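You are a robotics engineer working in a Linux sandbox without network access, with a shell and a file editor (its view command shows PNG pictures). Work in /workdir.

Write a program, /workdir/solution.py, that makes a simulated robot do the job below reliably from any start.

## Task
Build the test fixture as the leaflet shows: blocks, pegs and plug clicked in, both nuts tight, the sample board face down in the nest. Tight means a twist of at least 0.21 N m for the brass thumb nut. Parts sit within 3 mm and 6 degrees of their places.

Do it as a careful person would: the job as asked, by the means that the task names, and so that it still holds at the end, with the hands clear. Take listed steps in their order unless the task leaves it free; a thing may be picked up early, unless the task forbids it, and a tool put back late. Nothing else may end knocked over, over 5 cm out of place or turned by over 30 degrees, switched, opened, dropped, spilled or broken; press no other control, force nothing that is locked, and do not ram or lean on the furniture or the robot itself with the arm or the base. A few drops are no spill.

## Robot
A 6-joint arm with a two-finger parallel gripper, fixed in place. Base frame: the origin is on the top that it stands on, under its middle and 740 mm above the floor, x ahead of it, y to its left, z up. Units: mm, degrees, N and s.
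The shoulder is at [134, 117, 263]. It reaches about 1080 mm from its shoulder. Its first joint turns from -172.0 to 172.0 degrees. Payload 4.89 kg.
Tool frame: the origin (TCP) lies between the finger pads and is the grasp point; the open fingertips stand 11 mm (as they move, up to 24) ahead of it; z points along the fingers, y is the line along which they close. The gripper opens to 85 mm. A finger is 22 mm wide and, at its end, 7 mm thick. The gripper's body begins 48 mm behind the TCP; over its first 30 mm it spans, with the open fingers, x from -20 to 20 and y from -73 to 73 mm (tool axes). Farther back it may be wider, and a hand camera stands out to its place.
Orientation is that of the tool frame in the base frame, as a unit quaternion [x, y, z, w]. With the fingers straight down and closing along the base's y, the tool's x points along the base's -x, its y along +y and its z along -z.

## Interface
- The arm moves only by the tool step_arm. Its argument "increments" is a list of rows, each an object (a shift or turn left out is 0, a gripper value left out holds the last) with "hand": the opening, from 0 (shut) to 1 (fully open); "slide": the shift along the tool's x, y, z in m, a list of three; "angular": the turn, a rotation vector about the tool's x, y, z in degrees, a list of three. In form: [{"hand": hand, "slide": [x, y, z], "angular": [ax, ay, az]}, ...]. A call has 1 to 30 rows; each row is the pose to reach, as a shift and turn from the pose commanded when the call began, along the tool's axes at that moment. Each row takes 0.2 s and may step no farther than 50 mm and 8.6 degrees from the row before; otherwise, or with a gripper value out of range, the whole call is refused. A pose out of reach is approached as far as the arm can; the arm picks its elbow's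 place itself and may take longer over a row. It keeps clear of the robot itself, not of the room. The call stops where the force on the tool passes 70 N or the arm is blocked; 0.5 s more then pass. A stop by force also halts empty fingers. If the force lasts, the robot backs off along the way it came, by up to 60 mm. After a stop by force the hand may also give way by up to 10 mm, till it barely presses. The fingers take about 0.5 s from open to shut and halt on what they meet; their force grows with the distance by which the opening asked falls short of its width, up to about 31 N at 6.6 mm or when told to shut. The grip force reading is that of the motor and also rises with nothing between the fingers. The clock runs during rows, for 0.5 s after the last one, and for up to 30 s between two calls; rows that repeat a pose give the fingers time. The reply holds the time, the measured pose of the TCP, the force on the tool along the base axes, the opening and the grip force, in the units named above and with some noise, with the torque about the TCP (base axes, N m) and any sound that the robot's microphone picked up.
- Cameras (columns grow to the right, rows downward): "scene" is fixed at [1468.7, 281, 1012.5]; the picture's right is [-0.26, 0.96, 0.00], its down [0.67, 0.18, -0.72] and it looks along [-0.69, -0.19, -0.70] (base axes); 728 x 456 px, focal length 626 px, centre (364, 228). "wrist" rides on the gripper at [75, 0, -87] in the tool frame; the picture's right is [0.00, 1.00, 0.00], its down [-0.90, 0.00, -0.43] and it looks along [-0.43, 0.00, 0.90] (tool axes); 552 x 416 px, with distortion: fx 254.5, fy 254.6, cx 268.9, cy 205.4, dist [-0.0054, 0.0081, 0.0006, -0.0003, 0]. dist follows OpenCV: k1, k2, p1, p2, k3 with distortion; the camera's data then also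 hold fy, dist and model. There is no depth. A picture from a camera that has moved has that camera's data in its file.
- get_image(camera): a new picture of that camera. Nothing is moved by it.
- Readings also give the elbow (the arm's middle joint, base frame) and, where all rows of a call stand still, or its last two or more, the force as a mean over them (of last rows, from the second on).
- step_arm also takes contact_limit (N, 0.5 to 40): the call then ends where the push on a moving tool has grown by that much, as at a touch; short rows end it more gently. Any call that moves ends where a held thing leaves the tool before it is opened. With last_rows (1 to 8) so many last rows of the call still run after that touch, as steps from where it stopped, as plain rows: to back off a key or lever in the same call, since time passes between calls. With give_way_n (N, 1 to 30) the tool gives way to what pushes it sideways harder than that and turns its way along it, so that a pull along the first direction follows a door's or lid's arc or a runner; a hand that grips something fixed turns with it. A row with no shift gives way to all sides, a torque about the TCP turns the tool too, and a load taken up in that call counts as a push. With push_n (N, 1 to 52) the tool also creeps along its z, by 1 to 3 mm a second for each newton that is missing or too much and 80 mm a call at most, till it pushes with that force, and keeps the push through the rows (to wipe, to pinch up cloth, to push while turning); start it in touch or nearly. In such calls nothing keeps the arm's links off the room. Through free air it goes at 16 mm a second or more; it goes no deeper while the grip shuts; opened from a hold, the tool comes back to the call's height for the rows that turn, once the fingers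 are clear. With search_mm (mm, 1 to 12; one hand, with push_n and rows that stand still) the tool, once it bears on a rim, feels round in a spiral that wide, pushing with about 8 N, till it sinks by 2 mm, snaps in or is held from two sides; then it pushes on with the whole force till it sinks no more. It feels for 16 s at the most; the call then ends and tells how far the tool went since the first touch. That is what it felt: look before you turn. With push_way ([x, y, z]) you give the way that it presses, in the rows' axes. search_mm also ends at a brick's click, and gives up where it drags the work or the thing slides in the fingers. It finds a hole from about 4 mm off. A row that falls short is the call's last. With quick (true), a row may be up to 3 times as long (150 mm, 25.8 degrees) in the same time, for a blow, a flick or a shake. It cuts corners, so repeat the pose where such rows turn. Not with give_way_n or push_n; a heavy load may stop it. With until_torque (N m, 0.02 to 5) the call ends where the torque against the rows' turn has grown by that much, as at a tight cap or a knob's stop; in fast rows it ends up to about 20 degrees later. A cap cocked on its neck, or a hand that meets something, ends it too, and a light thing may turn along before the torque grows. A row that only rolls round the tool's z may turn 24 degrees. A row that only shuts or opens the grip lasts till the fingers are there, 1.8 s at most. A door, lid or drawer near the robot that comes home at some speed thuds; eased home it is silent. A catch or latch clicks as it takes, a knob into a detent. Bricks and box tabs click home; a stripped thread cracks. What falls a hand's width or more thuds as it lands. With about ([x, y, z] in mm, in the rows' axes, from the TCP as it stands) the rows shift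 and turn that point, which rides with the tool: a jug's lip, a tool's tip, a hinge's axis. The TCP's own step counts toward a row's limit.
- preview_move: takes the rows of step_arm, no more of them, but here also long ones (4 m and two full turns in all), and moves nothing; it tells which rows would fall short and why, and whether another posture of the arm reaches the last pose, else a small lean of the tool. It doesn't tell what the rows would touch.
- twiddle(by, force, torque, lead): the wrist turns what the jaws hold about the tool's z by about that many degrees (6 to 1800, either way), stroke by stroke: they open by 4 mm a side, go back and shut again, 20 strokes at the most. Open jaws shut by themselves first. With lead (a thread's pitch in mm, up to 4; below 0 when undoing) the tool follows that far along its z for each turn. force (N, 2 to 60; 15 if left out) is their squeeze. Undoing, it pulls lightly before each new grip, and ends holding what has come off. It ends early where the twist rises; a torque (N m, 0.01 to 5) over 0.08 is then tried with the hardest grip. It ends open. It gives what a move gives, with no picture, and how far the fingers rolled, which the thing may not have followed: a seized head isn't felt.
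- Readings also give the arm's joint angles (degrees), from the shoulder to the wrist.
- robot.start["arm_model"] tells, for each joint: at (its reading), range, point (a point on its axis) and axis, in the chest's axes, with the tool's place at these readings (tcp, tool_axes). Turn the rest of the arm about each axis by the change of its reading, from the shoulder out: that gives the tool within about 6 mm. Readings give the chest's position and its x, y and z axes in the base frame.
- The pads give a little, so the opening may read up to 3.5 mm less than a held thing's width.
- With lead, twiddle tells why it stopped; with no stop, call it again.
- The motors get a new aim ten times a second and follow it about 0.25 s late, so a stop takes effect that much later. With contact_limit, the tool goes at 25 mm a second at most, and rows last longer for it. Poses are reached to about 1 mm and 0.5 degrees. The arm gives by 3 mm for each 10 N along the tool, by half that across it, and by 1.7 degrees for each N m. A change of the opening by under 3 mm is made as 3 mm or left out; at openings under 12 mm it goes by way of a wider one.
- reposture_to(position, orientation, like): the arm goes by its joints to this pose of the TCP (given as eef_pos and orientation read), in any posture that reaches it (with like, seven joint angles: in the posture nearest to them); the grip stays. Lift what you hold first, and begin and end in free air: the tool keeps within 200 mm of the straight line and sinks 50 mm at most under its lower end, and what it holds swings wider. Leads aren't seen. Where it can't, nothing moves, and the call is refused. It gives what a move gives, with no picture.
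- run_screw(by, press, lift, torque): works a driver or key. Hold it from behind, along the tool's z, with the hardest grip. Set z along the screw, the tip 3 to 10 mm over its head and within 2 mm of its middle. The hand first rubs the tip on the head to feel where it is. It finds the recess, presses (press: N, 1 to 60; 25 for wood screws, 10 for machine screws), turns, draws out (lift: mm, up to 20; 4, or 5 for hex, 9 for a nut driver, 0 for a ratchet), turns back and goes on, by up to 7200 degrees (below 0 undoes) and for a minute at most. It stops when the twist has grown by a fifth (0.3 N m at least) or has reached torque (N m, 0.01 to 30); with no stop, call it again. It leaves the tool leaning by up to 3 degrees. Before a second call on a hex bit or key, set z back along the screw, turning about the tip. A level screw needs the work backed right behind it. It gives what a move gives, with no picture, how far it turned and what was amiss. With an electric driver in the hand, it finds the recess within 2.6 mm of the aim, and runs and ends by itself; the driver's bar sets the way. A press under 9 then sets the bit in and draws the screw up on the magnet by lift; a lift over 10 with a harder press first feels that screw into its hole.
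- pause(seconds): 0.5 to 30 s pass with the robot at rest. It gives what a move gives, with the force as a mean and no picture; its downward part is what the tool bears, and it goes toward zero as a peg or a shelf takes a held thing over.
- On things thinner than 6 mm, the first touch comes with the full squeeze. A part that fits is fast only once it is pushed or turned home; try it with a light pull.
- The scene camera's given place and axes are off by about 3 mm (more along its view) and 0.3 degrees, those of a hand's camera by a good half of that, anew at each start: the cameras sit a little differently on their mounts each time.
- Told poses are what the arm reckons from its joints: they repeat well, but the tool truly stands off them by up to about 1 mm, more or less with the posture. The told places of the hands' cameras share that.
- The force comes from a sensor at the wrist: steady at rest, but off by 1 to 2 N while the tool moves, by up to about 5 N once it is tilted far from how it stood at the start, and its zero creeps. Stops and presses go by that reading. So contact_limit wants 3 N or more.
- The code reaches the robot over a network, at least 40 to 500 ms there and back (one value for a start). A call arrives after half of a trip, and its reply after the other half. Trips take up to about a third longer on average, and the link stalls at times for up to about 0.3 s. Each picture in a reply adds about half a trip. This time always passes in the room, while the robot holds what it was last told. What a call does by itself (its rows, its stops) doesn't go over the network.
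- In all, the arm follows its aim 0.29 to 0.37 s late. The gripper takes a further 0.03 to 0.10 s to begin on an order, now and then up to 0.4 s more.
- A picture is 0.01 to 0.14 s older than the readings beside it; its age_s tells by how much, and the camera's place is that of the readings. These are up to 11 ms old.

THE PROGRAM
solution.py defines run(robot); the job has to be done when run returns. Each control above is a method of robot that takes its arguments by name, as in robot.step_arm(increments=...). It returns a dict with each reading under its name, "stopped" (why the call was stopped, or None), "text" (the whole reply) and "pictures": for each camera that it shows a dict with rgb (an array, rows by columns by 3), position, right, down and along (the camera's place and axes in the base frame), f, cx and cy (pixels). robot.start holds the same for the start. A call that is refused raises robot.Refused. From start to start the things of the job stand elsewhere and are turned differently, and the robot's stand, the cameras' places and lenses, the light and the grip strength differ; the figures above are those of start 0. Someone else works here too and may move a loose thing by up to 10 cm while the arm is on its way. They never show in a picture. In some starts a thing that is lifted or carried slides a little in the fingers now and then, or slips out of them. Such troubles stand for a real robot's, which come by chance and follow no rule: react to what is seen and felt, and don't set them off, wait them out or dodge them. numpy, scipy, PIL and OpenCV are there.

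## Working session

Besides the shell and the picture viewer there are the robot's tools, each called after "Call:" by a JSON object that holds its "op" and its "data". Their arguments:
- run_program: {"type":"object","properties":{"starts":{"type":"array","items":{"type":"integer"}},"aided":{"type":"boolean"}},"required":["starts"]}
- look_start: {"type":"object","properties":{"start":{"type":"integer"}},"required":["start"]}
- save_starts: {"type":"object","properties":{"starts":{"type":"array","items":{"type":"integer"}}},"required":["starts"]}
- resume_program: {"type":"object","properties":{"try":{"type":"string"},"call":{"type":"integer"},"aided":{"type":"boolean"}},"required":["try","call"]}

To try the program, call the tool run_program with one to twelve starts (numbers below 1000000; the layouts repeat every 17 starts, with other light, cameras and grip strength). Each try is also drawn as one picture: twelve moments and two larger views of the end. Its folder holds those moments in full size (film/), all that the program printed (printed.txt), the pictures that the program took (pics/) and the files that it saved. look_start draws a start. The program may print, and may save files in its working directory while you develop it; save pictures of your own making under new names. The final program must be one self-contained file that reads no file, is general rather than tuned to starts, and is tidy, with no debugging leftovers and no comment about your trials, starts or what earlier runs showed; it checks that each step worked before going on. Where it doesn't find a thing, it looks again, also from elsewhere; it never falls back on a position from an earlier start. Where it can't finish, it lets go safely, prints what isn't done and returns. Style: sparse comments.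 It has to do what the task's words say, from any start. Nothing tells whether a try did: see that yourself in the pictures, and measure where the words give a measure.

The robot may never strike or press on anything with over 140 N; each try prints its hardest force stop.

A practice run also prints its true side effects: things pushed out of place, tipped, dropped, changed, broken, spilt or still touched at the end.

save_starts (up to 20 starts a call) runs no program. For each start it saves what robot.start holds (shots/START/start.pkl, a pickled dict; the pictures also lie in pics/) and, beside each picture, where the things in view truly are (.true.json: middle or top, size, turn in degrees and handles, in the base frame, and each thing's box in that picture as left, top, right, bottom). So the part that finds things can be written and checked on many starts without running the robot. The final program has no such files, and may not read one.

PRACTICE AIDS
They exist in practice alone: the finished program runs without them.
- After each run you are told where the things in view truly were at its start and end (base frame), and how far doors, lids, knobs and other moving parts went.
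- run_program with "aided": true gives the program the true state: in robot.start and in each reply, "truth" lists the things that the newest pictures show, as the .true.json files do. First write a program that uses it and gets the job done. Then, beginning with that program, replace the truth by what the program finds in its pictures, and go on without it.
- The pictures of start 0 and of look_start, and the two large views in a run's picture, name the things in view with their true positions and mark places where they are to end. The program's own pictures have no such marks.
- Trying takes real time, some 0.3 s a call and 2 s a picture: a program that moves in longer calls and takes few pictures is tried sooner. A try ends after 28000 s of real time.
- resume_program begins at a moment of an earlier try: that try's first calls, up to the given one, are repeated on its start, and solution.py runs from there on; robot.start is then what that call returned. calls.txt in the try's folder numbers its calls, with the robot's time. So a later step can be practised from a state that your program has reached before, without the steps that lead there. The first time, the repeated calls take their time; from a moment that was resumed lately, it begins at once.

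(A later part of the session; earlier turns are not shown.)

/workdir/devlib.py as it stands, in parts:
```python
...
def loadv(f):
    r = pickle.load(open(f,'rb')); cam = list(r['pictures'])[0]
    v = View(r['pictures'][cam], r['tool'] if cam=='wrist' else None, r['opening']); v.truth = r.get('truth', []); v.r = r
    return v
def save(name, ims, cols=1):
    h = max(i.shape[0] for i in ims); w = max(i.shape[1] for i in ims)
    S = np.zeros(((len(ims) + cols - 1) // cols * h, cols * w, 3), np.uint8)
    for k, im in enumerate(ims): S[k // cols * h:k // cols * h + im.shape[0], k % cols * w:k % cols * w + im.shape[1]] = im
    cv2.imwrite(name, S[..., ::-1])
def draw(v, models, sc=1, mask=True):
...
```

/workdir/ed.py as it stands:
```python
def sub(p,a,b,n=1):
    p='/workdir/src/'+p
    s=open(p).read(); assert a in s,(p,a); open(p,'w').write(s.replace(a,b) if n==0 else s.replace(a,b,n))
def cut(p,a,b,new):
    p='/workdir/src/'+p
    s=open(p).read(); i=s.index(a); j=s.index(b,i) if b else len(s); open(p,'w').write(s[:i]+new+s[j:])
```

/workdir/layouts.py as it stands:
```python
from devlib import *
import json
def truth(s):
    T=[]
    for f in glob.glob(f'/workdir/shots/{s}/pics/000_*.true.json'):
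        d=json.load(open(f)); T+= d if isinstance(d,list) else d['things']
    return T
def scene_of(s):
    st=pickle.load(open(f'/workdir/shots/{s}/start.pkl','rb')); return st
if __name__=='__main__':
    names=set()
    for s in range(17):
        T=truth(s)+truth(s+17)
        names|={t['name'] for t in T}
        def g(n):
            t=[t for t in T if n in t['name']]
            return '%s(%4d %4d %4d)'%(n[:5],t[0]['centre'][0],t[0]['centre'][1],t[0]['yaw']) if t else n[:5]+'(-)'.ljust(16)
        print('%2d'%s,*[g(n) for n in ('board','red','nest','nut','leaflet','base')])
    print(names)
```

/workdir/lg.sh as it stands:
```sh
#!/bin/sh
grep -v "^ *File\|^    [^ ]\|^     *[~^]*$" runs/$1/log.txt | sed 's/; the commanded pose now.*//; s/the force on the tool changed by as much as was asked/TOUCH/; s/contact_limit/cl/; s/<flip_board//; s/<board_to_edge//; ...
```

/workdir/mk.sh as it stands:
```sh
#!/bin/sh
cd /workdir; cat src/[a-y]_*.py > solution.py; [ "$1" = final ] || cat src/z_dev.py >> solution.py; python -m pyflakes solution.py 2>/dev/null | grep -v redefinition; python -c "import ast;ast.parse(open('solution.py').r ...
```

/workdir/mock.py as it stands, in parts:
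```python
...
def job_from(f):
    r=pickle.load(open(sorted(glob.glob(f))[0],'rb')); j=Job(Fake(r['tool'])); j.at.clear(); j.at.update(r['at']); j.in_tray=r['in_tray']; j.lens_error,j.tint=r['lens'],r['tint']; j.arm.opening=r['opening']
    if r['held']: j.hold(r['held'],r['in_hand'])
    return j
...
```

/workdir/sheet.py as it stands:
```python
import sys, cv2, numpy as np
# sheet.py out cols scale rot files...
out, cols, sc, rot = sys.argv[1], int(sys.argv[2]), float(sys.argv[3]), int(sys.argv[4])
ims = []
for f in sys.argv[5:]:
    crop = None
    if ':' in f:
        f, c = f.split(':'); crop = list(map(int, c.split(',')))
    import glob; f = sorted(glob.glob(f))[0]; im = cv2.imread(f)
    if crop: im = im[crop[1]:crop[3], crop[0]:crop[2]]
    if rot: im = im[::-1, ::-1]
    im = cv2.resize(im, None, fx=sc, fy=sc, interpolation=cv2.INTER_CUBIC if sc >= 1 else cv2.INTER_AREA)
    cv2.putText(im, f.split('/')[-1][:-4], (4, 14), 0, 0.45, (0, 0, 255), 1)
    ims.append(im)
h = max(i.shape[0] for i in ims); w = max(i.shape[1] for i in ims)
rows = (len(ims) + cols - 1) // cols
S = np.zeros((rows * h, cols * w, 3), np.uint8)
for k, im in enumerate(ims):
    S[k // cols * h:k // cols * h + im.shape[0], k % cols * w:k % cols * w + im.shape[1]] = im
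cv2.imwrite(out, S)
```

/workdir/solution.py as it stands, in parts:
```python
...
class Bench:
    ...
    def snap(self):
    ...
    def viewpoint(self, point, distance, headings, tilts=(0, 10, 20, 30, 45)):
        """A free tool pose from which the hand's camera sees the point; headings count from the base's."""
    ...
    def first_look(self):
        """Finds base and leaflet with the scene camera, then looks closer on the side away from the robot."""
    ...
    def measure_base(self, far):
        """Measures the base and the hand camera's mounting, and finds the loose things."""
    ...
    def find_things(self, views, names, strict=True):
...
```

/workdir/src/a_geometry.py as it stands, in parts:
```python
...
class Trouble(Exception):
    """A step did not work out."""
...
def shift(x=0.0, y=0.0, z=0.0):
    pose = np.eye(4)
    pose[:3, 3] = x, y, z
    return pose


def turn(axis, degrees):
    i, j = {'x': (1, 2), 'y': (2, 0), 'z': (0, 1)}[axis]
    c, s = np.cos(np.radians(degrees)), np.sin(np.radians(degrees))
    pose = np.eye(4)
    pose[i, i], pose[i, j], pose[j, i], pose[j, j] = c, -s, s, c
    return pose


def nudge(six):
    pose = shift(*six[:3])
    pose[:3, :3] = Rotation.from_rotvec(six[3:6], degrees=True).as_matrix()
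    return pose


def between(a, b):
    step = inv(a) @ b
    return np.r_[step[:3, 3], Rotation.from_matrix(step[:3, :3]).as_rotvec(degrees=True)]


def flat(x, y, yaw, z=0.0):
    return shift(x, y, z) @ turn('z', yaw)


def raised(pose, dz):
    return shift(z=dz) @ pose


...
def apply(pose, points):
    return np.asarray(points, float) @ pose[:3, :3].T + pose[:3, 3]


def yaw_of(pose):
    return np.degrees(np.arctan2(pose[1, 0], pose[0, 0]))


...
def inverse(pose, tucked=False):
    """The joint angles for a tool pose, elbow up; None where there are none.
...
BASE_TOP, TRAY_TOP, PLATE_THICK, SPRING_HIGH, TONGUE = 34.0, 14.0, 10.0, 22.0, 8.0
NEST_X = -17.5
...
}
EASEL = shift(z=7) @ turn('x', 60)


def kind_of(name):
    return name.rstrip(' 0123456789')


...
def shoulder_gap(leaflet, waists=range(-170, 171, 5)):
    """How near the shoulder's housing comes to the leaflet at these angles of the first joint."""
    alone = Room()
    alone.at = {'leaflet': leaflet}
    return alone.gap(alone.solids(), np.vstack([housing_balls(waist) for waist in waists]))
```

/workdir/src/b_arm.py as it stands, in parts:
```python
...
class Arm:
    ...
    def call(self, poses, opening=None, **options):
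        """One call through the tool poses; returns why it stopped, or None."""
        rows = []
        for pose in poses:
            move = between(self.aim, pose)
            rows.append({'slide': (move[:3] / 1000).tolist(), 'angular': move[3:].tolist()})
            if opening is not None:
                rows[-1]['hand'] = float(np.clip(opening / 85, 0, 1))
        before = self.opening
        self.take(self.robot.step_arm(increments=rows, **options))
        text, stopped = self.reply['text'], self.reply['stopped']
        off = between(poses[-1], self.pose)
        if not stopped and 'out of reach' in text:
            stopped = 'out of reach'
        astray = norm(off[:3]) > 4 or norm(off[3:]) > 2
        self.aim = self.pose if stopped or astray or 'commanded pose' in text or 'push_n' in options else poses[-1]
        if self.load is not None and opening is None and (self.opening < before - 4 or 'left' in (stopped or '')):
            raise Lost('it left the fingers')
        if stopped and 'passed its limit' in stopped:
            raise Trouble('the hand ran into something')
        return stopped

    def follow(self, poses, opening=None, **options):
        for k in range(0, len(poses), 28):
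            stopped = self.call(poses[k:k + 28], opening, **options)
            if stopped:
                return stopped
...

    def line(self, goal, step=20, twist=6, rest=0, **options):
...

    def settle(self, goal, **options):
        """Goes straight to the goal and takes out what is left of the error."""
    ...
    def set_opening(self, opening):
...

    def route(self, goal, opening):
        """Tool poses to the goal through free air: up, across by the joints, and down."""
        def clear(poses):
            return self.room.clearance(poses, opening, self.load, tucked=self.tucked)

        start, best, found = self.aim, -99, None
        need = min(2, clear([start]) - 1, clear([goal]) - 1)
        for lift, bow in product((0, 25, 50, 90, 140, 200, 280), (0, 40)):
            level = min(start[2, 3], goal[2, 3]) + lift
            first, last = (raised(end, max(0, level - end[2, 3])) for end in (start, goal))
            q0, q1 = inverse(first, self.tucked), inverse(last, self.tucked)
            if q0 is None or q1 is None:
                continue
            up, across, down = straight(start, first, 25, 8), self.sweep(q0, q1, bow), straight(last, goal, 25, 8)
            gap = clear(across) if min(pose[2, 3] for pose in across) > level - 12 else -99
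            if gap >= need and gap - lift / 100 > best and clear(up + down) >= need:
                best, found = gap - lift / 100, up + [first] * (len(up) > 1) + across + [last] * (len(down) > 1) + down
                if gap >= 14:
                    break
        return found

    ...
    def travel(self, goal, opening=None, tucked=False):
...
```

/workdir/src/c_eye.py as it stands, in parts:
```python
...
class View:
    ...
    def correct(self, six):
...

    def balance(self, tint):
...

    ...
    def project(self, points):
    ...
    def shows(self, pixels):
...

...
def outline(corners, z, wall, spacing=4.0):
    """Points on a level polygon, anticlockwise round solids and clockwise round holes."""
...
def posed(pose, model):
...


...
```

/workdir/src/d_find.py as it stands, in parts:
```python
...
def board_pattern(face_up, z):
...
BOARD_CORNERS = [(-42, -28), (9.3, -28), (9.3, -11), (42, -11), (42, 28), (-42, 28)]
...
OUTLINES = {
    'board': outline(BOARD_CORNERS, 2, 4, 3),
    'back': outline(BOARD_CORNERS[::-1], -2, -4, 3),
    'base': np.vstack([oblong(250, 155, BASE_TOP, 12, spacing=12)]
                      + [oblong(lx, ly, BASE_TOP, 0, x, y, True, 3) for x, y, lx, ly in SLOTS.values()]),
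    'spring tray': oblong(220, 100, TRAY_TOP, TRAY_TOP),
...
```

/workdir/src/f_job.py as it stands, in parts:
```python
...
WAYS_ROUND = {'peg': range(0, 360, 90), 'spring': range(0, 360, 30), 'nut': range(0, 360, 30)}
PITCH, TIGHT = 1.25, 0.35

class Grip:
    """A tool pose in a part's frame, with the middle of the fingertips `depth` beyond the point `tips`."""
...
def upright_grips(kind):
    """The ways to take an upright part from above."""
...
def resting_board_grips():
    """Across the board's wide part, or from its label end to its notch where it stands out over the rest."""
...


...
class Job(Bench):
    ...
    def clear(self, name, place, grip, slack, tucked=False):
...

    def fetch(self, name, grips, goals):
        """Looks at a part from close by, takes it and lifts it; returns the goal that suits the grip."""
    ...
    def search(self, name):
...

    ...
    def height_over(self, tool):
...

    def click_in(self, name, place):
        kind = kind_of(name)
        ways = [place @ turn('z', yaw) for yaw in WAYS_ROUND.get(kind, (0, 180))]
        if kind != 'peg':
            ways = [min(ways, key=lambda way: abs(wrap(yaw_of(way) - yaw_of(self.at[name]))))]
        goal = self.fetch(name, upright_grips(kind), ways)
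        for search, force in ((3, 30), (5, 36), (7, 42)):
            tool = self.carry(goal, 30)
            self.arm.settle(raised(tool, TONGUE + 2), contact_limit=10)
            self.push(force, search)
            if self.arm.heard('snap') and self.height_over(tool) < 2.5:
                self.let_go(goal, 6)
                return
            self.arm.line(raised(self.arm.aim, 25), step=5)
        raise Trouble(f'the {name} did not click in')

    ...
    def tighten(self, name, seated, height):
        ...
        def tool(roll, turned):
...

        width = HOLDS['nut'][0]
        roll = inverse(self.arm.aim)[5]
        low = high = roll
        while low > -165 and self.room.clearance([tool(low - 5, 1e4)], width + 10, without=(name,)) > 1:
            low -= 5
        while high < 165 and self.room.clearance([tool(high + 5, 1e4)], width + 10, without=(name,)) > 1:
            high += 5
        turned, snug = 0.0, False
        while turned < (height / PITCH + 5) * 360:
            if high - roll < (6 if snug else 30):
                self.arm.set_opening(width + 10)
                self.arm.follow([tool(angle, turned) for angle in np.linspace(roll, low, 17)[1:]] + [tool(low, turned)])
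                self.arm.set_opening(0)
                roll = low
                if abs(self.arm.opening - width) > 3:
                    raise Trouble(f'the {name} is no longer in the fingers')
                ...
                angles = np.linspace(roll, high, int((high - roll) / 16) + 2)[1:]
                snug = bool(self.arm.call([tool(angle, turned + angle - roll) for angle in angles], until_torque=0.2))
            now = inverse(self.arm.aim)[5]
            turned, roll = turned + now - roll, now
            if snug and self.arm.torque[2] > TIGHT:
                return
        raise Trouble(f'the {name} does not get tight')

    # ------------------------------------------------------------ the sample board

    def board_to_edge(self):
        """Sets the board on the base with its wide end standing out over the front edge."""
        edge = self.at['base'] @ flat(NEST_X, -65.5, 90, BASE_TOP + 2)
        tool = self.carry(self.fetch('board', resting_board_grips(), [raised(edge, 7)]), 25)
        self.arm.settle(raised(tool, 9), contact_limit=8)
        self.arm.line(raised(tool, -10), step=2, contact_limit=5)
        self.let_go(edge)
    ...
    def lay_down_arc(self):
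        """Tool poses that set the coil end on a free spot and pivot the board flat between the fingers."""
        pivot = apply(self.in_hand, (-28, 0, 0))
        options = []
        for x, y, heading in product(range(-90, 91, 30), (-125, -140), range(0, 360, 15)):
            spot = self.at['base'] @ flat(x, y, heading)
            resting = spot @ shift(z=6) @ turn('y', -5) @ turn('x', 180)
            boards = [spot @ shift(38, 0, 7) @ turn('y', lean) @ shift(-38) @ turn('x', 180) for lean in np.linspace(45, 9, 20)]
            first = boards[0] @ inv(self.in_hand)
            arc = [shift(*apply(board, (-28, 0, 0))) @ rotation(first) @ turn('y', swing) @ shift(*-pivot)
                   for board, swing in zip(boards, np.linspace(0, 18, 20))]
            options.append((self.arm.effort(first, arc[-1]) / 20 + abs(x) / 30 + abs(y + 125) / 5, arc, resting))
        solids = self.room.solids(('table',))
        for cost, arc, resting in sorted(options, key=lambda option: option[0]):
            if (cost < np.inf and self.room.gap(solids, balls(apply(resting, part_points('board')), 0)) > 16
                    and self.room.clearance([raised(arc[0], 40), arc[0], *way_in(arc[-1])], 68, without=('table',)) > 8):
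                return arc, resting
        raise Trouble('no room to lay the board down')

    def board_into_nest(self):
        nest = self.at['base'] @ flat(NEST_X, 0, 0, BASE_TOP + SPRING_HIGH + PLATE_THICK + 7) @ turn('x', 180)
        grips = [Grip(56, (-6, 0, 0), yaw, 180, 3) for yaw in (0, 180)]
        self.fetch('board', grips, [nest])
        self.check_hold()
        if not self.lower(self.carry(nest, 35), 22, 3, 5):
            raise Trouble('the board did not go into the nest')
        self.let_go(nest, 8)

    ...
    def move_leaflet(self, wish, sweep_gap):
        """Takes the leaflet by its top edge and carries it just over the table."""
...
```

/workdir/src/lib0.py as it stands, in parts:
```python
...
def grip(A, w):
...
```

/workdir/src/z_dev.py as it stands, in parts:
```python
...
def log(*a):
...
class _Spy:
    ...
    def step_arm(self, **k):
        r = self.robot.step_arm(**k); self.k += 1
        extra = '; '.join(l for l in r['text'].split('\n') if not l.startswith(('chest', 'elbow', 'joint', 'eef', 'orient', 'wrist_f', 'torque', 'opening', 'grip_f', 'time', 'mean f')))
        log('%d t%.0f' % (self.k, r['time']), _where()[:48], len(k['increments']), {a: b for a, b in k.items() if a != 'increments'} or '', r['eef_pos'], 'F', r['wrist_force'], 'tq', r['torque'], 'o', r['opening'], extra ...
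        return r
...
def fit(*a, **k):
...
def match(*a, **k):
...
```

```bash
cd /workdir && python - <<'E'
from ed import *
sub('b_arm.py',"gap = clear(across) if min(pose[2, 3] for pose in across) > level - 12 else -99","gap = clear(across) if min(pose[2, 3] for pose in across) > level - lift * 0.6 - 12 else -99")
cut('f_job.py',"        turned, snug = 0.0, False","    # ------------------------------------------------------------ the sample board",'''        turned, twists, zero = 0.0, None, 0.0
        while turned < (height / PITCH + 5) * 360:
            if high - roll < (30 if twists is None else 6):
                self.arm.set_opening(width + 10)
                zero = self.arm.torque[2]
                self.arm.follow([tool(angle, turned) for angle in np.linspace(roll, low, 17)[1:]] + [tool(low, turned)])
                zero = (zero + self.arm.torque[2]) / 2
                self.arm.set_opening(0)
                roll = low
                if abs(self.arm.opening - width) > 3:
                    raise Trouble(f'the {name} is no longer in the fingers')
            if twists is None:
                angles = np.linspace(roll, high, int((high - roll) / 16) + 2)[1:]
                if self.arm.call([tool(angle, turned + angle - roll) for angle in angles], until_torque=0.15):
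                    twists = []
            else:
                self.arm.call([tool(roll + 3.5, turned)] * 2)
                twists.append(self.arm.torque[2] - zero)
            now = inverse(self.arm.aim)[5]
            turned, roll = turned + now - roll, now
            # a weak grip rides over the nut's facets; the peaks of the twist then tell how tight it is
            if twists and (twists[-1] > TIGHT or len(twists) > 36 and sorted(twists)[-3] > TIGHT_ENOUGH):
                return
            if twists and len(twists) > 20 and max(twists) < 0.12:
                twists = None
        raise Trouble(f'the {name} does not get tight')

''')
sub('f_job.py','PITCH, TIGHT = 1.25, 0.35','PITCH, TIGHT, TIGHT_ENOUGH = 1.25, 0.38, 0.24')
sub('f_job.py',"self.arm.settle(raised(tool, TONGUE + 2), contact_limit=10)","self.arm.settle(raised(tool, TONGUE + 7), contact_limit=10)")
sub('f_job.py',"self.height_over(tool) < 2.5:","self.height_over(tool) < 7:")
sub('z_dev.py',"'o', r['opening'], extra","'o', r['opening'], 'g', r['grip_force'], extra")
E
./mk.sh
```

```text
(no output)
```

Call:
{"op": "run_program", "data": {"starts": [0,1,3,4], "aided": true}}

```text
start 0: the program ran to its end; ended at 872 s after 351 calls; force stops 0; side effects: none; picture: runs/023_start0/film.png
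truly, at the start (base frame, mm): nest plate middle [645.0, 337.0, 16.0], turned 25.0 degrees; green spring middle [683.0, 158.0, 19.0], turned 41.0 degrees; green spring middle [713.0, 184.0, 19.0], turned 41.0 degrees; green spring middle [743.0, 210.0, 19.0], turned 41.0 degrees; green spring middle [774.0, 236.0, 19.0], turned 41.0 degrees; sample board middle [284.0, -3.0, 19.0], turned -61.0 degrees; red probe block middle [318.0, -185.0, 23.0], turned 43.0 degrees; yellow probe block middle [374.0, -134.0, 23.0], turned 43.0 degrees; blue probe block middle [262.0, -236.0, 23.0], turned 43.0 degrees; coil coupler middle [290.0, -211.0, 19.0], turned 43.0 degrees; brass thumb nut middle [842.0, 229.0, 21.0], turned 41.0 degrees; brass thumb nut middle [810.0, 267.0, 21.0], turned 41.0 degrees; white guide peg middle [715.0, 120.0, 18.0], turned 41.0 degrees; white guide peg middle [745.0, 146.0, 18.0], turned 41.0 degrees; white guide peg middle [776.0, 172.0, 18.0], turned 41.0 degrees; white guide peg middle [806.0, 198.0, 18.0], turned 41.0 degrees
truly, at the end (base frame, mm): nest plate middle [452.0, 70.0, 72.0], turned 45.0 degrees; sample board middle [553.0, -9.0, 5.0], turned 164.0 degrees; red probe block middle [432.0, 50.0, 43.0], turned 45.0 degrees; yellow probe block middle [444.0, 62.0, 43.0], turned 45.0 degrees; blue probe block middle [456.0, 74.0, 43.0], turned 45.0 degrees; brass thumb nut middle [431.0, -21.0, 73.0], turned 21.0 degrees; brass thumb nut middle [474.0, 163.0, 73.0], turned 20.0 degrees; white guide peg middle [406.0, 74.0, 71.0], turned -45.0 degrees; white guide peg middle [456.0, 24.0, 71.0], turned 45.0 degrees; white guide peg middle [460.0, 104.0, 71.0], turned 45.0 degrees; white guide peg middle [499.0, 66.0,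 71.0], turned 45.0 degrees; coding plug middle [540.0, 158.0, 47.0], turned 45.0 degrees; spring holder middle [763.0, 194.0, 7.0], turned 41.0 degrees; leaflet middle [306.0, 357.0, 133.0], turned 39.0 degrees; sample rest middle [284.0, -3.0, 7.0], turned 29.0 degrees; probe block holder middle [318.0, -185.0, 7.0], turned 43.0 degrees
<run_path>.Trouble: no room to take the board

start 1: the program ran to its end; ended at 806 s after 368 calls; force stops 0; side effects: none; picture: runs/023_start1/film.png
truly, at the start (base frame, mm): nest plate middle [286.0, -156.0, 16.0], turned 87.0 degrees; green spring middle [441.0, -330.0, 19.0], turned 92.0 degrees; green spring middle [440.0, -290.0, 19.0], turned 92.0 degrees; green spring middle [439.0, -250.0, 19.0], turned 92.0 degrees; green spring middle [438.0, -210.0, 19.0], turned 92.0 degrees; sample board middle [262.0, -733.0, 19.0], turned 4.0 degrees; red probe block middle [390.0, -760.0, 23.0], turned 113.0 degrees; yellow probe block middle [360.0, -690.0, 23.0], turned 113.0 degrees; blue probe block middle [420.0, -830.0, 23.0], turned 113.0 degrees; coil coupler middle [405.0, -795.0, 19.0], turned 113.0 degrees; brass thumb nut middle [486.0, -161.0, 21.0], turned 92.0 degrees; brass thumb nut middle [436.0, -163.0, 21.0], turned 92.0 degrees; white guide peg middle [491.0, -328.0, 18.0], turned 92.0 degrees; white guide peg middle [490.0, -288.0, 18.0], turned 92.0 degrees; white guide peg middle [489.0, -248.0, 18.0], turned 92.0 degrees; white guide peg middle [488.0, -208.0, 18.0], turned 92.0 degrees
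truly, at the end (base frame, mm): nest plate middle [319.0, -480.0, 72.0], turned 90.0 degrees; green spring middle [371.0, -400.0, 45.0], turned 90.0 degrees; green spring middle [270.0, -400.0, 45.0], turned 90.0 degrees; sample board middle [462.0, -516.0, 5.0], turned -30.0 degrees; red probe block middle [320.0, -509.0, 43.0], turned 90.0 degrees; yellow probe block middle [320.0, -492.0, 43.0], turned 90.0 degrees; blue probe block middle [320.0, -475.0, 43.0], turned 90.0 degrees; brass thumb nut middle [370.0, -560.0, 73.0], turned 7.0 degrees; brass thumb nut middle [270.0, -400.0, 73.0], turned 65.0 degrees; white guide peg middle [284.0, -510.0, 71.0], turned 0.0 degrees; white guide peg middle [355.0, -510.0, 71.0], turned 90.0 degrees; white guide peg middle [301.0, -450.0, 71.0], turned 90.0 degrees; white guide peg middle [355.0, -450.0, 71.0], turned 90.0 degrees; coding plug middle [320.0, -356.0, 47.0], turned 90.0 degrees; spring holder middle [463.0, -244.0, 7.0], turned 91.0 degrees
<run_path>.Trouble: the board is not in sight

start 3: the program ran to its end; ended at 479 s after 233 calls; force stops 1, the hardest at 70 N; side effects: fx nut0 is still touched; picture: runs/023_start3/film.png
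truly, at the start (base frame, mm): nest plate middle [621.0, 417.0, 16.0], turned 65.0 degrees; green spring middle [715.0, 164.0, 19.0], turned 61.0 degrees; green spring middle [734.0, 199.0, 19.0], turned 61.0 degrees; green spring middle [754.0, 234.0, 19.0], turned 61.0 degrees; green spring middle [773.0, 269.0, 19.0], turned 61.0 degrees; sample board middle [271.0, -117.0, 19.0], turned -23.0 degrees; red probe block middle [363.0, -210.0, 23.0], turned 46.0 degrees; yellow probe block middle [416.0, -156.0, 23.0], turned 46.0 degrees; blue probe block middle [310.0, -265.0, 23.0], turned 46.0 degrees; coil coupler middle [337.0, -238.0, 19.0], turned 46.0 degrees; brass thumb nut middle [840.0, 285.0, 21.0], turned 61.0 degrees; brass thumb nut middle [796.0, 310.0, 21.0], turned 61.0 degrees; white guide peg middle [758.0, 140.0, 18.0], turned 61.0 degrees; white guide peg middle [778.0, 175.0, 18.0], turned 61.0 degrees; white guide peg middle [797.0, 210.0, 18.0], turned 61.0 degrees; white guide peg middle [817.0, 244.0, 18.0], turned 61.0 degrees
truly, at the end (base frame, mm): nest plate middle [453.0, 70.0, 72.0], turned 45.0 degrees; green spring middle [431.0, -21.0, 45.0], turned 45.0 degrees; green spring middle [545.0, 92.0, 45.0], turned 45.0 degrees; sample board middle [554.0, -12.0, 5.0], turned 163.0 degrees; red probe block middle [432.0, 50.0, 43.0], turned 45.0 degrees; yellow probe block middle [444.0, 62.0, 43.0], turned 45.0 degrees; blue probe block middle [456.0, 74.0, 43.0], turned 45.0 degrees; coil coupler middle [478.0, 85.0, 39.0], turned 45.0 degrees; brass thumb nut middle [431.0, -21.0, 75.0], turned 55.0 degrees; brass thumb nut middle [796.0, 310.0, 21.0], turned 61.0 degrees; white guide peg middle [758.0, 140.0, 18.0],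 turned 61.0 degrees; white guide peg middle [778.0, 175.0, 18.0], turned 61.0 degrees; white guide peg middle [797.0, 210.0, 18.0], turned 61.0 degrees; white guide peg middle [817.0, 244.0, 18.0], turned 61.0 degrees; coding plug middle [390.0, -183.0, 27.0], turned 46.0 degrees; sample rest middle [271.0, -116.0, 7.0], turned 67.0 degrees
<run_path>.Trouble: the hand ran into something

start 4: the program ran to its end; ended at 410 s after 175 calls; force stops 0; side effects: fx spring3 is still touched; picture: runs/023_start4/film.png
truly, at the start (base frame, mm): nest plate middle [668.0, 387.0, 16.0], turned 20.0 degrees; green spring middle [734.0, 172.0, 19.0], turned 46.0 degrees; green spring middle [761.0, 201.0, 19.0], turned 46.0 degrees; green spring middle [789.0, 230.0, 19.0], turned 46.0 degrees; green spring middle [817.0, 259.0, 19.0], turned 46.0 degrees; sample board middle [253.0, -132.0, 19.0], turned -77.0 degrees; red probe block middle [353.0, -232.0, 23.0], turned 34.0 degrees; yellow probe block middle [416.0, -190.0, 23.0], turned 34.0 degrees; blue probe block middle [290.0, -275.0, 23.0], turned 34.0 degrees; coil coupler middle [322.0, -254.0, 19.0], turned 34.0 degrees; brass thumb nut middle [885.0, 258.0, 21.0], turned 46.0 degrees; brass thumb nut middle [849.0, 292.0, 21.0], turned 46.0 degrees; white guide peg middle [770.0, 137.0, 18.0], turned 46.0 degrees; white guide peg middle [798.0, 166.0, 18.0], turned 46.0 degrees; white guide peg middle [825.0, 195.0, 18.0], turned 46.0 degrees; white guide peg middle [853.0, 224.0, 18.0], turned 46.0 degrees
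truly, at the end (base frame, mm): nest plate middle [668.0, 387.0, 16.0], turned 20.0 degrees; green spring middle [431.0, -21.0, 45.0], turned 45.0 degrees; green spring middle [361.0, 50.0, 45.0], turned 45.0 degrees; green spring middle [545.0, 91.0, 45.0], turned 45.0 degrees; green spring middle [806.0, 256.0, 20.0], turned 89.0 degrees; sample board middle [553.0, -13.0, 5.0], turned 164.0 degrees; red probe block middle [432.0, 50.0, 43.0], turned 45.0 degrees; yellow probe block middle [444.0, 62.0, 43.0], turned 45.0 degrees; blue probe block middle [456.0, 74.0, 43.0], turned 45.0 degrees; coil coupler middle [478.0, 85.0, 39.0], turned 45.0 degrees; brass thumb nut middle [885.0, 258.0, 21.0], turned 46.0 degrees; brass thumb nut middle [849.0, 292.0, 21.0], turned 46.0 degrees; white guide peg middle [770.0, 137.0, 18.0], turned 46.0 degrees; white guide peg middle [798.0, 166.0, 18.0], turned 46.0 degrees; white guide peg middle [825.0, 195.0, 18.0], turned 46.0 degrees; white guide peg middle [853.0, 224.0, 18.0], turned 46.0 degrees
<run_path>.Trouble: something is in the way
```

```bash
cd /workdir; cat > held.py <<'E'
import sys,re,glob,numpy as np
for d in sys.argv[1:]:
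    L=open(d+'/log.txt').read().split('\n'); out=[]; first={}
    for i,l in enumerate(L):
        m=re.search(r'PIC (\d+)_(\w+?)_\w* HELD ([\w ]+) off\(tool\) \[(.*)\] tilt (\S+)/(\S+) yaw',l)
        if m:
            o=np.array(m.group(4).split(),float); t=abs(float(m.group(5))-float(m.group(6)))
            if np.abs(o).max()>1.6 or t>1: out.append('%s %s %s %s tilt %s/%s'%(m.group(1),m.group(2)[:5],m.group(3),o.round(1),m.group(5),m.group(6)))
        if l.startswith('TROUBLE'):
            p=L[i-1].split(); out.append(l[8:70]+' @'+' '.join(p[:2])+' '+(re.search(r'stopped in row \d+',L[i-1]) or [''])[0]+' '+(re.search(r'heard.*',L[i-1]) or [''])[0][:40])
    print(d[5:]); print('   '+'\n   '.join(out))
E
python held.py runs/023_*; ./lg.sh 023_start3 260 | tail -14 | sed 's/<screw_on//'
```

```text
023_start0
   013 check board [ 4.8 -1.4  2.3] tilt 131/135
   022 check blue [-0.1 -0.4  2.1] tilt 0/0
   030 take spring 2 [-3.3 -0.4 -0. ] tilt 0/0
   031 check spring 2 [-2.5 -0.5 -0.5] tilt 0/0
   036 take spring 4 [-2.3 -0.1 -0. ] tilt 1/0
   037 check spring 4 [-2.  -1.4 -0.4] tilt 1/0
   ('it left the fingers',) fetch<click_in @296 t737 stopped in row 8 
   ('no room to take the board',) plan<fetch<board_into_nest @351 t872  
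023_start1
   027 take spring 1 [-1.6  0.   0. ] tilt 0/0
   028 check spring 1 [-2.  -0.5 -0.3] tilt 0/0
   ('the board is not in sight',) find_things<survey<search<fetch @match find_things<survey<search<fetch<board_into_nest  
023_start3
   037 check spring 3 [ 1.7  0.  -0.2] tilt 0/0
   ('the hand ran into something',) set_opening<tighten<screw_on @233 t479 stopped in row 1 
023_start4
   012 check board [ 0.5 -0.2  1. ] tilt 3/0
   ('it left the fingers',) fetch<thread_on @169 t399 stopped in row 9 
   ('something is in the way',) settle<take<fetch<thread_on @175 t410 stopped in row 3 
224 t455 tighten 17  [432.8,-21.4,97.7] F [-0.9,-0.6,0.5] tq [0.09,-0.12,-0.01] o 38.1 g 0.1 
225 t456 so<tighten 1  [432.5,-21.8,97.9] F [-2.9,-2.4,1.5] tq [0.07,-0.1,-0.01] o 27.5 g 41.5 
226 t461 tighten 22 {'until_torque': 0.15} [432.5,-21.5,96.9] F [-0.3,-0.1,0.5] tq [-0.07,-0.04,0.0] o 27.2 g 42.2 
227 t462 so<tighten 1  [432.5,-21.5,96.8] F [-0.2,0.4,0.7] tq [-0.06,-0.04,-0.03] o 37.1 g 0.1 
228 t466 tighten 17  [432.4,-21.4,96.4] F [-0.5,-0.5,0.1] tq [0.07,-0.07,-0.02] o 37.1 g 0.0 
229 t468 so<tighten 1  [432.2,-21.6,96.5] F [-1.1,-1.7,0.8] tq [-0.02,-0.01,-0.02] o 27.5 g 42.4 
230 t473 tighten 22 {'until_torque': 0.15} [432.2,-21.6,95.4] F [-0.2,-1.4,0.4] tq [0.01,0.02,0.0] o 27.5 g 41.7 
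231 t474 so<tighten 1  [432.2,-21.5,95.3] F [0.1,-0.2,0.3] tq [0.04,0.02,-0.02] o 37.1 g 0.0 
232 t478 tighten 17  [432.1,-21.4,95.9] F [0.3,0.2,1.0] tq [-0.04,0.05,-0.03] o 37.7 g 0.0 
233 t479 so<tighten 1  [432.3,-21.7,95.5] F [0.5,-0.7,-1.4] tq [-0.2,-0.11,-0.02] o 27.9 g 41.8 stops so far: 1,the hardest at 70 N; stopped in row 1: the force on the tool passed its limit at 70 N (the readings are from after the stop); the commanded
TROUBLE ('the hand ran into something',) so<tighten
Traceback (most recent call last):
<run_path>.Trouble: the hand ran into something
```

```bash
cd /workdir && ls runs/023_start0/*.png | tail -2; ls runs/023_start1/*.png | tail -6; ./lg.sh 023_start1 | grep -A3 "board_into_nest" | head -12; cat > t9.py <<'E'
from mock import *
j=job_from('runs/023_start0/0[5-9]?_check_hold_plug.pkl'); j.arm.load=None
nest = j.at['base'] @ flat(NEST_X, 0, 0, BASE_TOP + SPRING_HIGH + PLATE_THICK + 7) @ turn('x', 180)
for yaw in (0,180):
    g=Grip(56,(-6,0,0),yaw,180,3); print(j.clear('board',j.at['board'],g,10), j.clear('board',nest,g,6), inverse(j.at['board']@g.tool).round(), inverse(nest@g.tool).round())
E
python t9.py; python sheet.py v/a.png 3 1.1 0 $(ls runs/023_start1/0*fetch_.png | tail -1) $(ls runs/023_start4/0*.png | tail -2) 
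```

```text
runs/023_start0/064_check_hold_plug.png
runs/023_start0/film.png
runs/023_start1/061_check_hold_plug.png
runs/023_start1/062_fetch_.png
runs/023_start1/063_look_.png
runs/023_start1/064_look_.png
runs/023_start1/065_look_.png
runs/023_start1/film.png
361 t791 travel<fetch<board_into_nest 11  [466.5,-509.9,91.4] F [-0.6,-0.1,0.0] tq [0.01,-0.07,-0.01] o 67.6 g 0.0 
362 PIC 062_fetch_ 
      fit fit_flat<confirm<fetch<board_into_nest [ 3.32  8.7  -1.75] 0.53
363 t796 travel<look<overview<survey<search 15  [312.4,-462.0,343.9] F [-0.3,0.1,-0.5] tq [0.0,-0.04,0.0] o 0.0 g 26.3 
364 PIC 063_look_ 
365 t800 travel<look<overview<survey<search 13  [311.9,-732.1,343.8] F [-0.2,0.1,-0.2] tq [-0.02,-0.04,-0.02] o 0.0 g 26.3 
--
      match find_things<survey<search<fetch<board_into_nest [  62.08 -734.81] -105 0.36
TROUBLE ('the board is not in sight',) find_things<survey<search<fetch<board_into_nest
Traceback (most recent call last):
<run_path>.Trouble: the board is not in sight

-2.32789431779031 4.0 [-20.  31. 127. 157.  85.  85.] [-10.  12. 140. 152.  90. 125.]
-2.32789431779031 4.0 [-20.  31. 127. 157.  85. -95.] [-10.  12. 140. 152.  90. -55.]
```

View /workdir/v/a.png

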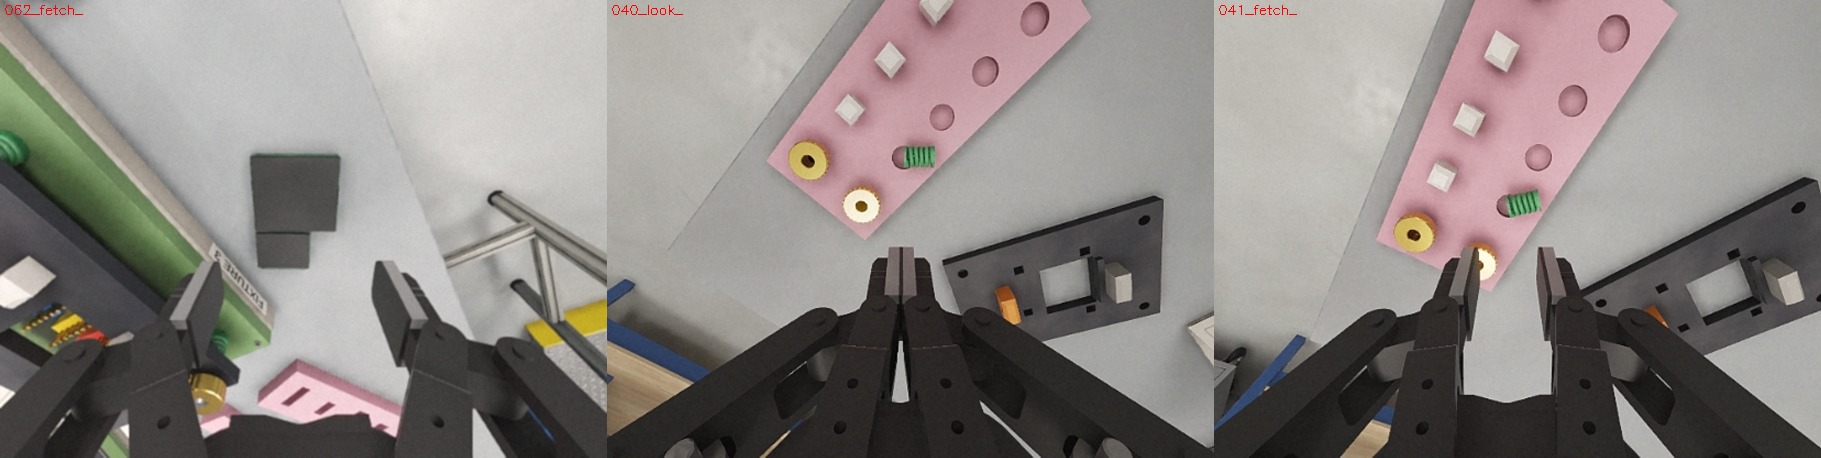

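```bash
cd /workdir && cat > t9.py <<'E'
from mock import *
def V(f):
    v=loadv(sorted(glob.glob(f))[0]); v.correct(v.r['lens']); v.balance(v.r['tint']); return v
vs=[V('runs/023_start1/062*.pkl'),V('runs/023_start1/063*.pkl')]+[V('runs/023_start1/%03d*.pkl'%k) for k in range(14,62)]
print([t for t in vs[0].truth if 'board' in t['name']])
P=vs[0].r['at']['board']; print(P)
P,_=match(vs[:1],board_pattern(False,8),flat(*P[:2,3],0),(60,60),range(0,360,3),1.0); print(P[:2,3],yaw_of(P),_)
P=raised(P,6)@turn('x',180)
good=[v for v in vs if v.shows(v.project(apply(P,[(0,0,0),(40,0,0),(-40,0,0)]))).all() and norm(v.pose[:3,3]-P[:3,3])<300]
print(len(good))
x,q=fit(good,lambda x:posed(P@nudge(x),OUTLINES['back']),6,reaches=(8,4,2,2)); Q=P@nudge(x); print(x,q,Q)
print(apply(Q,[(-42,-28,2),(-42,28,2),(42,28,7),(42,-11,7),(3.7,-20,8.5)]))
ims=[]
for v in good[:1]+good[2:12:3]:
    u=v.project(Q[:3,3][None])[0].astype(int); im=draw(v,[posed(Q,OUTLINES['back'])],3,False); ims.append(im[max(0,u[1]*3-220):u[1]*3+220,max(0,u[0]*3-200):u[0]*3+200])
save('v/a.png',ims,4)
E
python t9.py
```

```text
[{'name': 'sample board', 'centre': [462.0, -516.0, 5.0], 'size': [56.0, 84.0, 10.0], 'yaw': -30.0, 'tilt': 174, 'foot_top_z': [-5.0, 15.0]}]
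[[  -0.5    -0.87   -0.04  460.07]
 [  -0.86    0.5    -0.08 -521.79]
 [   0.09    0.     -1.      6.  ]
 [   0.      0.      0.      1.  ]]
[ 463.07 -513.79] -120.00000000000001 0.887023
6
[ 2.56 -0.79  0.21  0.    3.64 -0.14] 0.6783216783216783 [[  -0.5    -0.87   -0.03  462.47]
 [  -0.87    0.5    -0.05 -516.4 ]
 [   0.06    0.     -1.      5.79]
 [   0.      0.      0.      1.  ]]
[[ 507.56 -494.1     1.14]
 [ 459.   -466.22    1.14]
 [ 417.1  -539.2     1.47]
 [ 450.92 -558.61    1.47]
 [ 477.71 -530.03   -2.45]]
```

View /workdir/v/a.png

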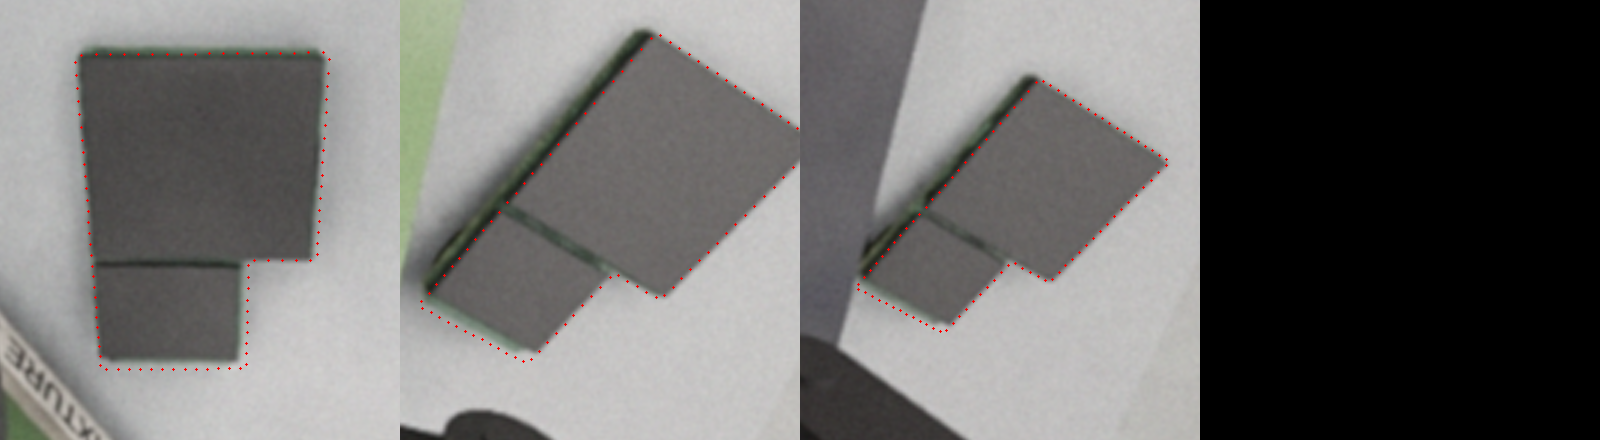

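```bash
cd /workdir && cat >> mock.py <<'E'
def V(f):
    v=loadv(sorted(glob.glob(f))[0]); v.correct(v.r['lens']); v.balance(v.r['tint']); return v
def Vs(f): return [V(g) for g in sorted(glob.glob(f))]
def crop(v,models,P,half=70,sc=3):
    u=(v.project(np.array(P)[None])[0]*sc).astype(int); im=draw(v,models,sc,False); h=half*sc
    im=cv2.copyMakeBorder(im,h,h,h,h,cv2.BORDER_CONSTANT); u=np.clip(u,0,(552*sc,416*sc)); return im[u[1]:u[1]+2*h,u[0]:u[0]+2*h]
E
cat > t9.py <<'E'
from mock import *
ims=[]
for d in ('023_start1','023_start0','023_start3','023_start4'):
    vs=Vs('runs/%s/*.pkl'%d); t=[t for v in vs[-25:] for t in v.truth if 'board' in t['name']][-1]
    P=flat(*t['centre'][:2],t['yaw']-90,7.8)@turn('y',-5)@turn('x',180+4.3)
    good=[v for v in vs if v.r['at'].get('board',np.eye(4))[2,2]<0 and v.shows(v.project(apply(P,[(0,0,0),(40,0,0),(-40,0,0)]))).all() and norm(v.pose[:3,3]-P[:3,3])<330]
    if not good: continue
    def model(x):
        return posed(P@nudge(x[:6]),np.vstack([outline([(-42+x[6],-28+x[6]),(9.3+x[7],-28+x[6]),(9.3+x[7],-11+x[8]),(42-x[9],-11+x[8]),(42-x[9],28-x[6]),(-42+x[6],28-x[6])][::-1],-2,-4,3)]))
    for sgn in (1,-1):
        P=flat(*t['centre'][:2],t['yaw']-90,7.8)@turn('y',-5)@turn('x',180+4.3*sgn)
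        x,q=fit(good,model,10,reaches=(5,3,2,2),stiffness=0.3); Q=P@nudge(x[:6]); print(d,len(good),t['centre'],t['tilt'],x,'%.2f'%q,Q[2])
    ims+=[crop(v,[model(x)],Q[:3,3],60) for v in good[-1:]]
save('v/a.png',ims,4)
E
python t9.py
```

```text
Traceback (most recent call last):
  File "/workdir/t9.py", line 4, in <module>
    vs=Vs('runs/%s/*.pkl'%d); t=[t for v in vs[-25:] for t in v.truth if 'board' in t['name']][-1]
  File "/workdir/mock.py", line 46, in Vs
    def Vs(f): return [V(g) for g in sorted(glob.glob(f))]
                       ~^^^
  File "/workdir/mock.py", line 45, in V
    v=loadv(sorted(glob.glob(f))[0]); v.correct(v.r['lens']); v.balance(v.r['tint']); return v
                                                              ~~~~~~~~~^^^^^^^^^^^^^
  File "<string>", line 51, in balance
TypeError: unsupported operand type(s) for /: 'float' and 'NoneType'
```

```bash
cd /workdir && sed -i "s/v.balance(v.r\['tint'\]); return v/v.balance(v.r['tint'] if v.r['tint'] is not None else tint_of([v.rgb])); return v/" mock.py && python t9.py
```

```text
Traceback (most recent call last):
  File "/workdir/t9.py", line 12, in <module>
    x,q=fit(good,model,10,reaches=(5,3,2,2),stiffness=0.3); Q=P@nudge(x[:6]); print(d,len(good),t['centre'],t['tilt'],x,'%.2f'%q,Q[2])
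        ~~~^^^^^^^^^^^^^^^^^^^^^^^^^^^^^^^^^^^^^^^^^^^^^^^
  File "<string>", line 157, in fit
  File "<string>", line 157, in <lambda>
  File "<string>", line 154, in misses
IndexError: boolean index did not match indexed array along axis 0; size of axis is 89 but size of corresponding boolean axis is 91
```

```bash
cd /workdir && sed -i 's/\[::-1\],-2,-4,3)/[::-1],-2,-4,20)/' t9.py && sed -i 's/^def Vs/_outline=outline\ndef outline_n(c,z,w,n=8):\n    rows=[]\n    for a,b in zip(np.array(c,float),np.roll(c,-1,axis=0)):\n        L=norm(b-a)\n        for t in np.linspace(.12,.88,n): rows.append([*(a+t*(b-a)),z,*((b-a)\/L),0,0,0,-w])\n    return np.array(rows)\ndef Vs/' mock.py && sed -i 's/outline(\[(-42/outline_n([(-42/; s/-2,-4,20)/-2,-4,10)/' t9.py && python t9.py 2>&1 | tail -12
```

```text
023_start1 6 [462.0, -516.0, 5.0] 174 [-0.43 -0.03  1.16 -2.82 -0.49 -0.1   0.67  0.04  1.22  3.1 ] 0.95 [ 0.08 -0.03 -1.    6.62]
023_start1 6 [462.0, -516.0, 5.0] 174 [-0.44 -0.2   1.13  5.79 -0.45 -0.12  0.67  0.03  1.24  3.09] 0.95 [ 0.08 -0.03 -1.    6.63]
023_start0 7 [553.0, -9.0, 5.0] 174 [-2.3   1.11  1.82 -3.75  0.35 -0.7   2.25  2.93  1.69  1.15] 0.90 [ 0.09 -0.01 -1.    5.71]
023_start0 7 [553.0, -9.0, 5.0] 174 [-0.26 -1.07  1.01  6.21  0.21 -0.51  0.46  0.01  2.79  3.23] 0.89 [ 0.09 -0.03 -1.    6.7 ]
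023_start3 6 [554.0, -12.0, 5.0] 174 [-1.16  1.78  1.24 -3.06  0.87 -0.73  1.78  1.82  1.39  1.55] 0.88 [ 0.1  -0.02 -0.99  6.34]
023_start3 6 [554.0, -12.0, 5.0] 174 [-0.19  0.42  1.52  4.97  1.05 -0.78  0.73  0.86  2.78  2.54] 0.86 [ 0.1  -0.01 -0.99  6.3 ]
023_start4 5 [553.0, -13.0, 5.0] 174 [-1.06  1.05  1.6  -2.03  0.19 -0.02  1.49  1.8   1.42  1.91] 0.93 [ 0.09 -0.04 -1.    6.04]
023_start4 5 [553.0, -13.0, 5.0] 174 [-0.12 -0.33  1.96  5.79  0.33 -0.21  0.39  0.55  0.42  2.84] 0.87 [ 0.09 -0.03 -1.    5.82]
```

```bash
cd /workdir && python - <<'E'
from ed import *
sub('d_find.py',"'back': outline(BOARD_CORNERS[::-1], -2, -4, 3),","'back': outline([(-41.4, 27.4), (39.2, 27.4), (39.2, -9.4), (9.3, -9.4), (9.3, -27.4), (-41.4, -27.4)], -2, -4, 3),")
sub('a_geometry.py',"EASEL = shift(z=7) @ turn('x', 60)","EASEL = shift(z=7) @ turn('x', 60)\nFACE_DOWN = shift(z=6.4) @ turn('y', -5.2) @ turn('x', 181.6)")
sub('f_job.py',"resting = spot @ shift(z=6) @ turn('y', -5) @ turn('x', 180)","resting = spot @ FACE_DOWN")
sub('f_job.py',"grips = [Grip(56, (-6, 0, 0), yaw, 180, 3) for yaw in (0, 180)]","""grips = [Grip(56, (-3, 0, 0), yaw, 180 + tilt, depth, abs(tilt) / 10 - depth)
                 for yaw, tilt, depth in product((0, 180), (5, -5, 20, -20), (4.5, 4, 3.5, 3, 2))]""")
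sub('b_arm.py',"""        rows = []
        for pose in poses:
            move = between(self.aim, pose)
            rows.append({'slide': (move[:3] / 1000).tolist(), 'angular': move[3:].tolist()})
            if opening is not None:
                rows[-1]['hand'] = float(np.clip(opening / 85, 0, 1))
""","""        rows = [{'slide': (move[:3] / 1000).tolist(), 'angular': move[3:].tolist()}
                for move in (between(self.aim, pose) for pose in poses)]
        if opening is not None:
            for row, width in zip(rows, np.broadcast_to(opening, len(rows))):
                row['hand'] = float(np.clip(width / 85, 0, 1))
""")
sub('b_arm.py',"""    def route(self""","""    def grasp(self, width):
        \"\"\"Shuts the fingers gently; True if they then hold something of this width.\"\"\"
        self.call([self.aim] * 3, [width + 3, max(width - 0.5, 12.5), 0])
        return -4 < self.opening - width < 2.5

    def route(self""")
sub('f_job.py',"""        self.arm.set_opening(0)
        if not -4 < self.arm.opening - grip.width < 2:
""","""        if not self.arm.grasp(grip.width):
""")
sub('f_job.py',"""                self.arm.set_opening(0)
                roll = low
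                if abs(self.arm.opening - width) > 3:
""","""                roll = low
                if not self.arm.grasp(width):
""")
E
cat > src/ex15.py <<'E'

def _run(robot):
    j = Job(robot); rng = np.random.default_rng(int(abs(robot.start['eef_pos'][0] * 1000 + robot.start['pictures']['scene']['position'][0] * 10)))
    far = j.first_look()
    if shoulder_gap(j.at['leaflet']) < 3:
        j.move_leaflet(j.at['leaflet'], 18)
    j.find_things(j.measure_base(far), ('spring tray', 'block tray', 'plate', 'board'))
    for name in ['blue', 'red', 'yellow', 'coupler', 'plug', 'spring 1', 'spring 3', 'peg 1', 'peg 3', 'nut 1', 'peg 4', 'spring 4', 'nut 2', 'peg 2', 'board']:
        try:
            place = j.at[name]
            grips = resting_board_grips() if name == 'board' else upright_grips(kind_of(name))
            j.fetch(name, grips, [j.at['base'] @ flat(0, 0, y, 150) for y in (0, 90)])
            j.arm.line(raised(j.arm.aim, -15) @ nudge([*rng.uniform(-4, 4, 2), 0, *rng.uniform(-9, 9, 3)]), rest=1)
            j.held = j.arm.load = None
            j.arm.set_opening(j.arm.opening + 5)
        except Trouble:
            j.held = j.arm.load = None
            j.arm.line(raised(j.arm.aim, 50), opening=60)
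        j.at.pop(name, None); j.in_tray.pop(name, None)
        got = 0
        for heading in (90, 0, 180, -90, 45, -45, 135, -135):
            if got < 3 and j.viewpoint(place[:3, 3], 210, (heading,), (0, 10, 20)) is not None:
                j.arm.travel(j.viewpoint(place[:3, 3], 210, (heading,), (0, 10, 20)), 0); j.held = name; j.in_hand = np.eye(4); drop_view(j); j.held = None; got += 1
def drop_view(j):
    j.snap()
E
./mk.sh; cat src/ex15.py >> solution.py; grep -A1 "029_fetch\|030_take" runs/023_start0/log.txt | cut -c1-150; python - <<'E'
from mock import *
for f in ('027*','029*','030*','031*'):
    v=V('runs/023_start0/'+f+'.pkl'); print(f,[t['centre'] for t in v.truth if 'spring' in t['name'] and t['centre'][0]>600])
E
```

```text
118 PIC 029_fetch_ 
      fit fit_flat<confirm<fetch<thread_on [-1.98 -1.6   0.02] 0.67
--
122 PIC 030_take_spring2 HELD spring 2 off(tool) [-3.26 -0.45 -0.  ] tilt 0/0 yaw 41.0/40
123 t303 fetch<thread_on 9  [710.4, 182.0, 111.1] F [-0.1, -0.2, -1.1] tq [0.05, 0.0, 0.0] o 16.0 g 31.4 
027* [[682.0, 158.0, 19.0], [713.0, 184.0, 19.0], [743.0, 210.0, 19.0], [774.0, 236.0, 19.0]]
029* [[713.0, 184.0, 19.0], [743.0, 210.0, 19.0], [774.0, 236.0, 19.0]]
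030* [[713.0, 184.0, 19.0], [743.0, 210.0, 19.0], [774.0, 236.0, 19.0]]
031* [[743.0, 210.0, 19.0], [774.0, 236.0, 19.0]]
```

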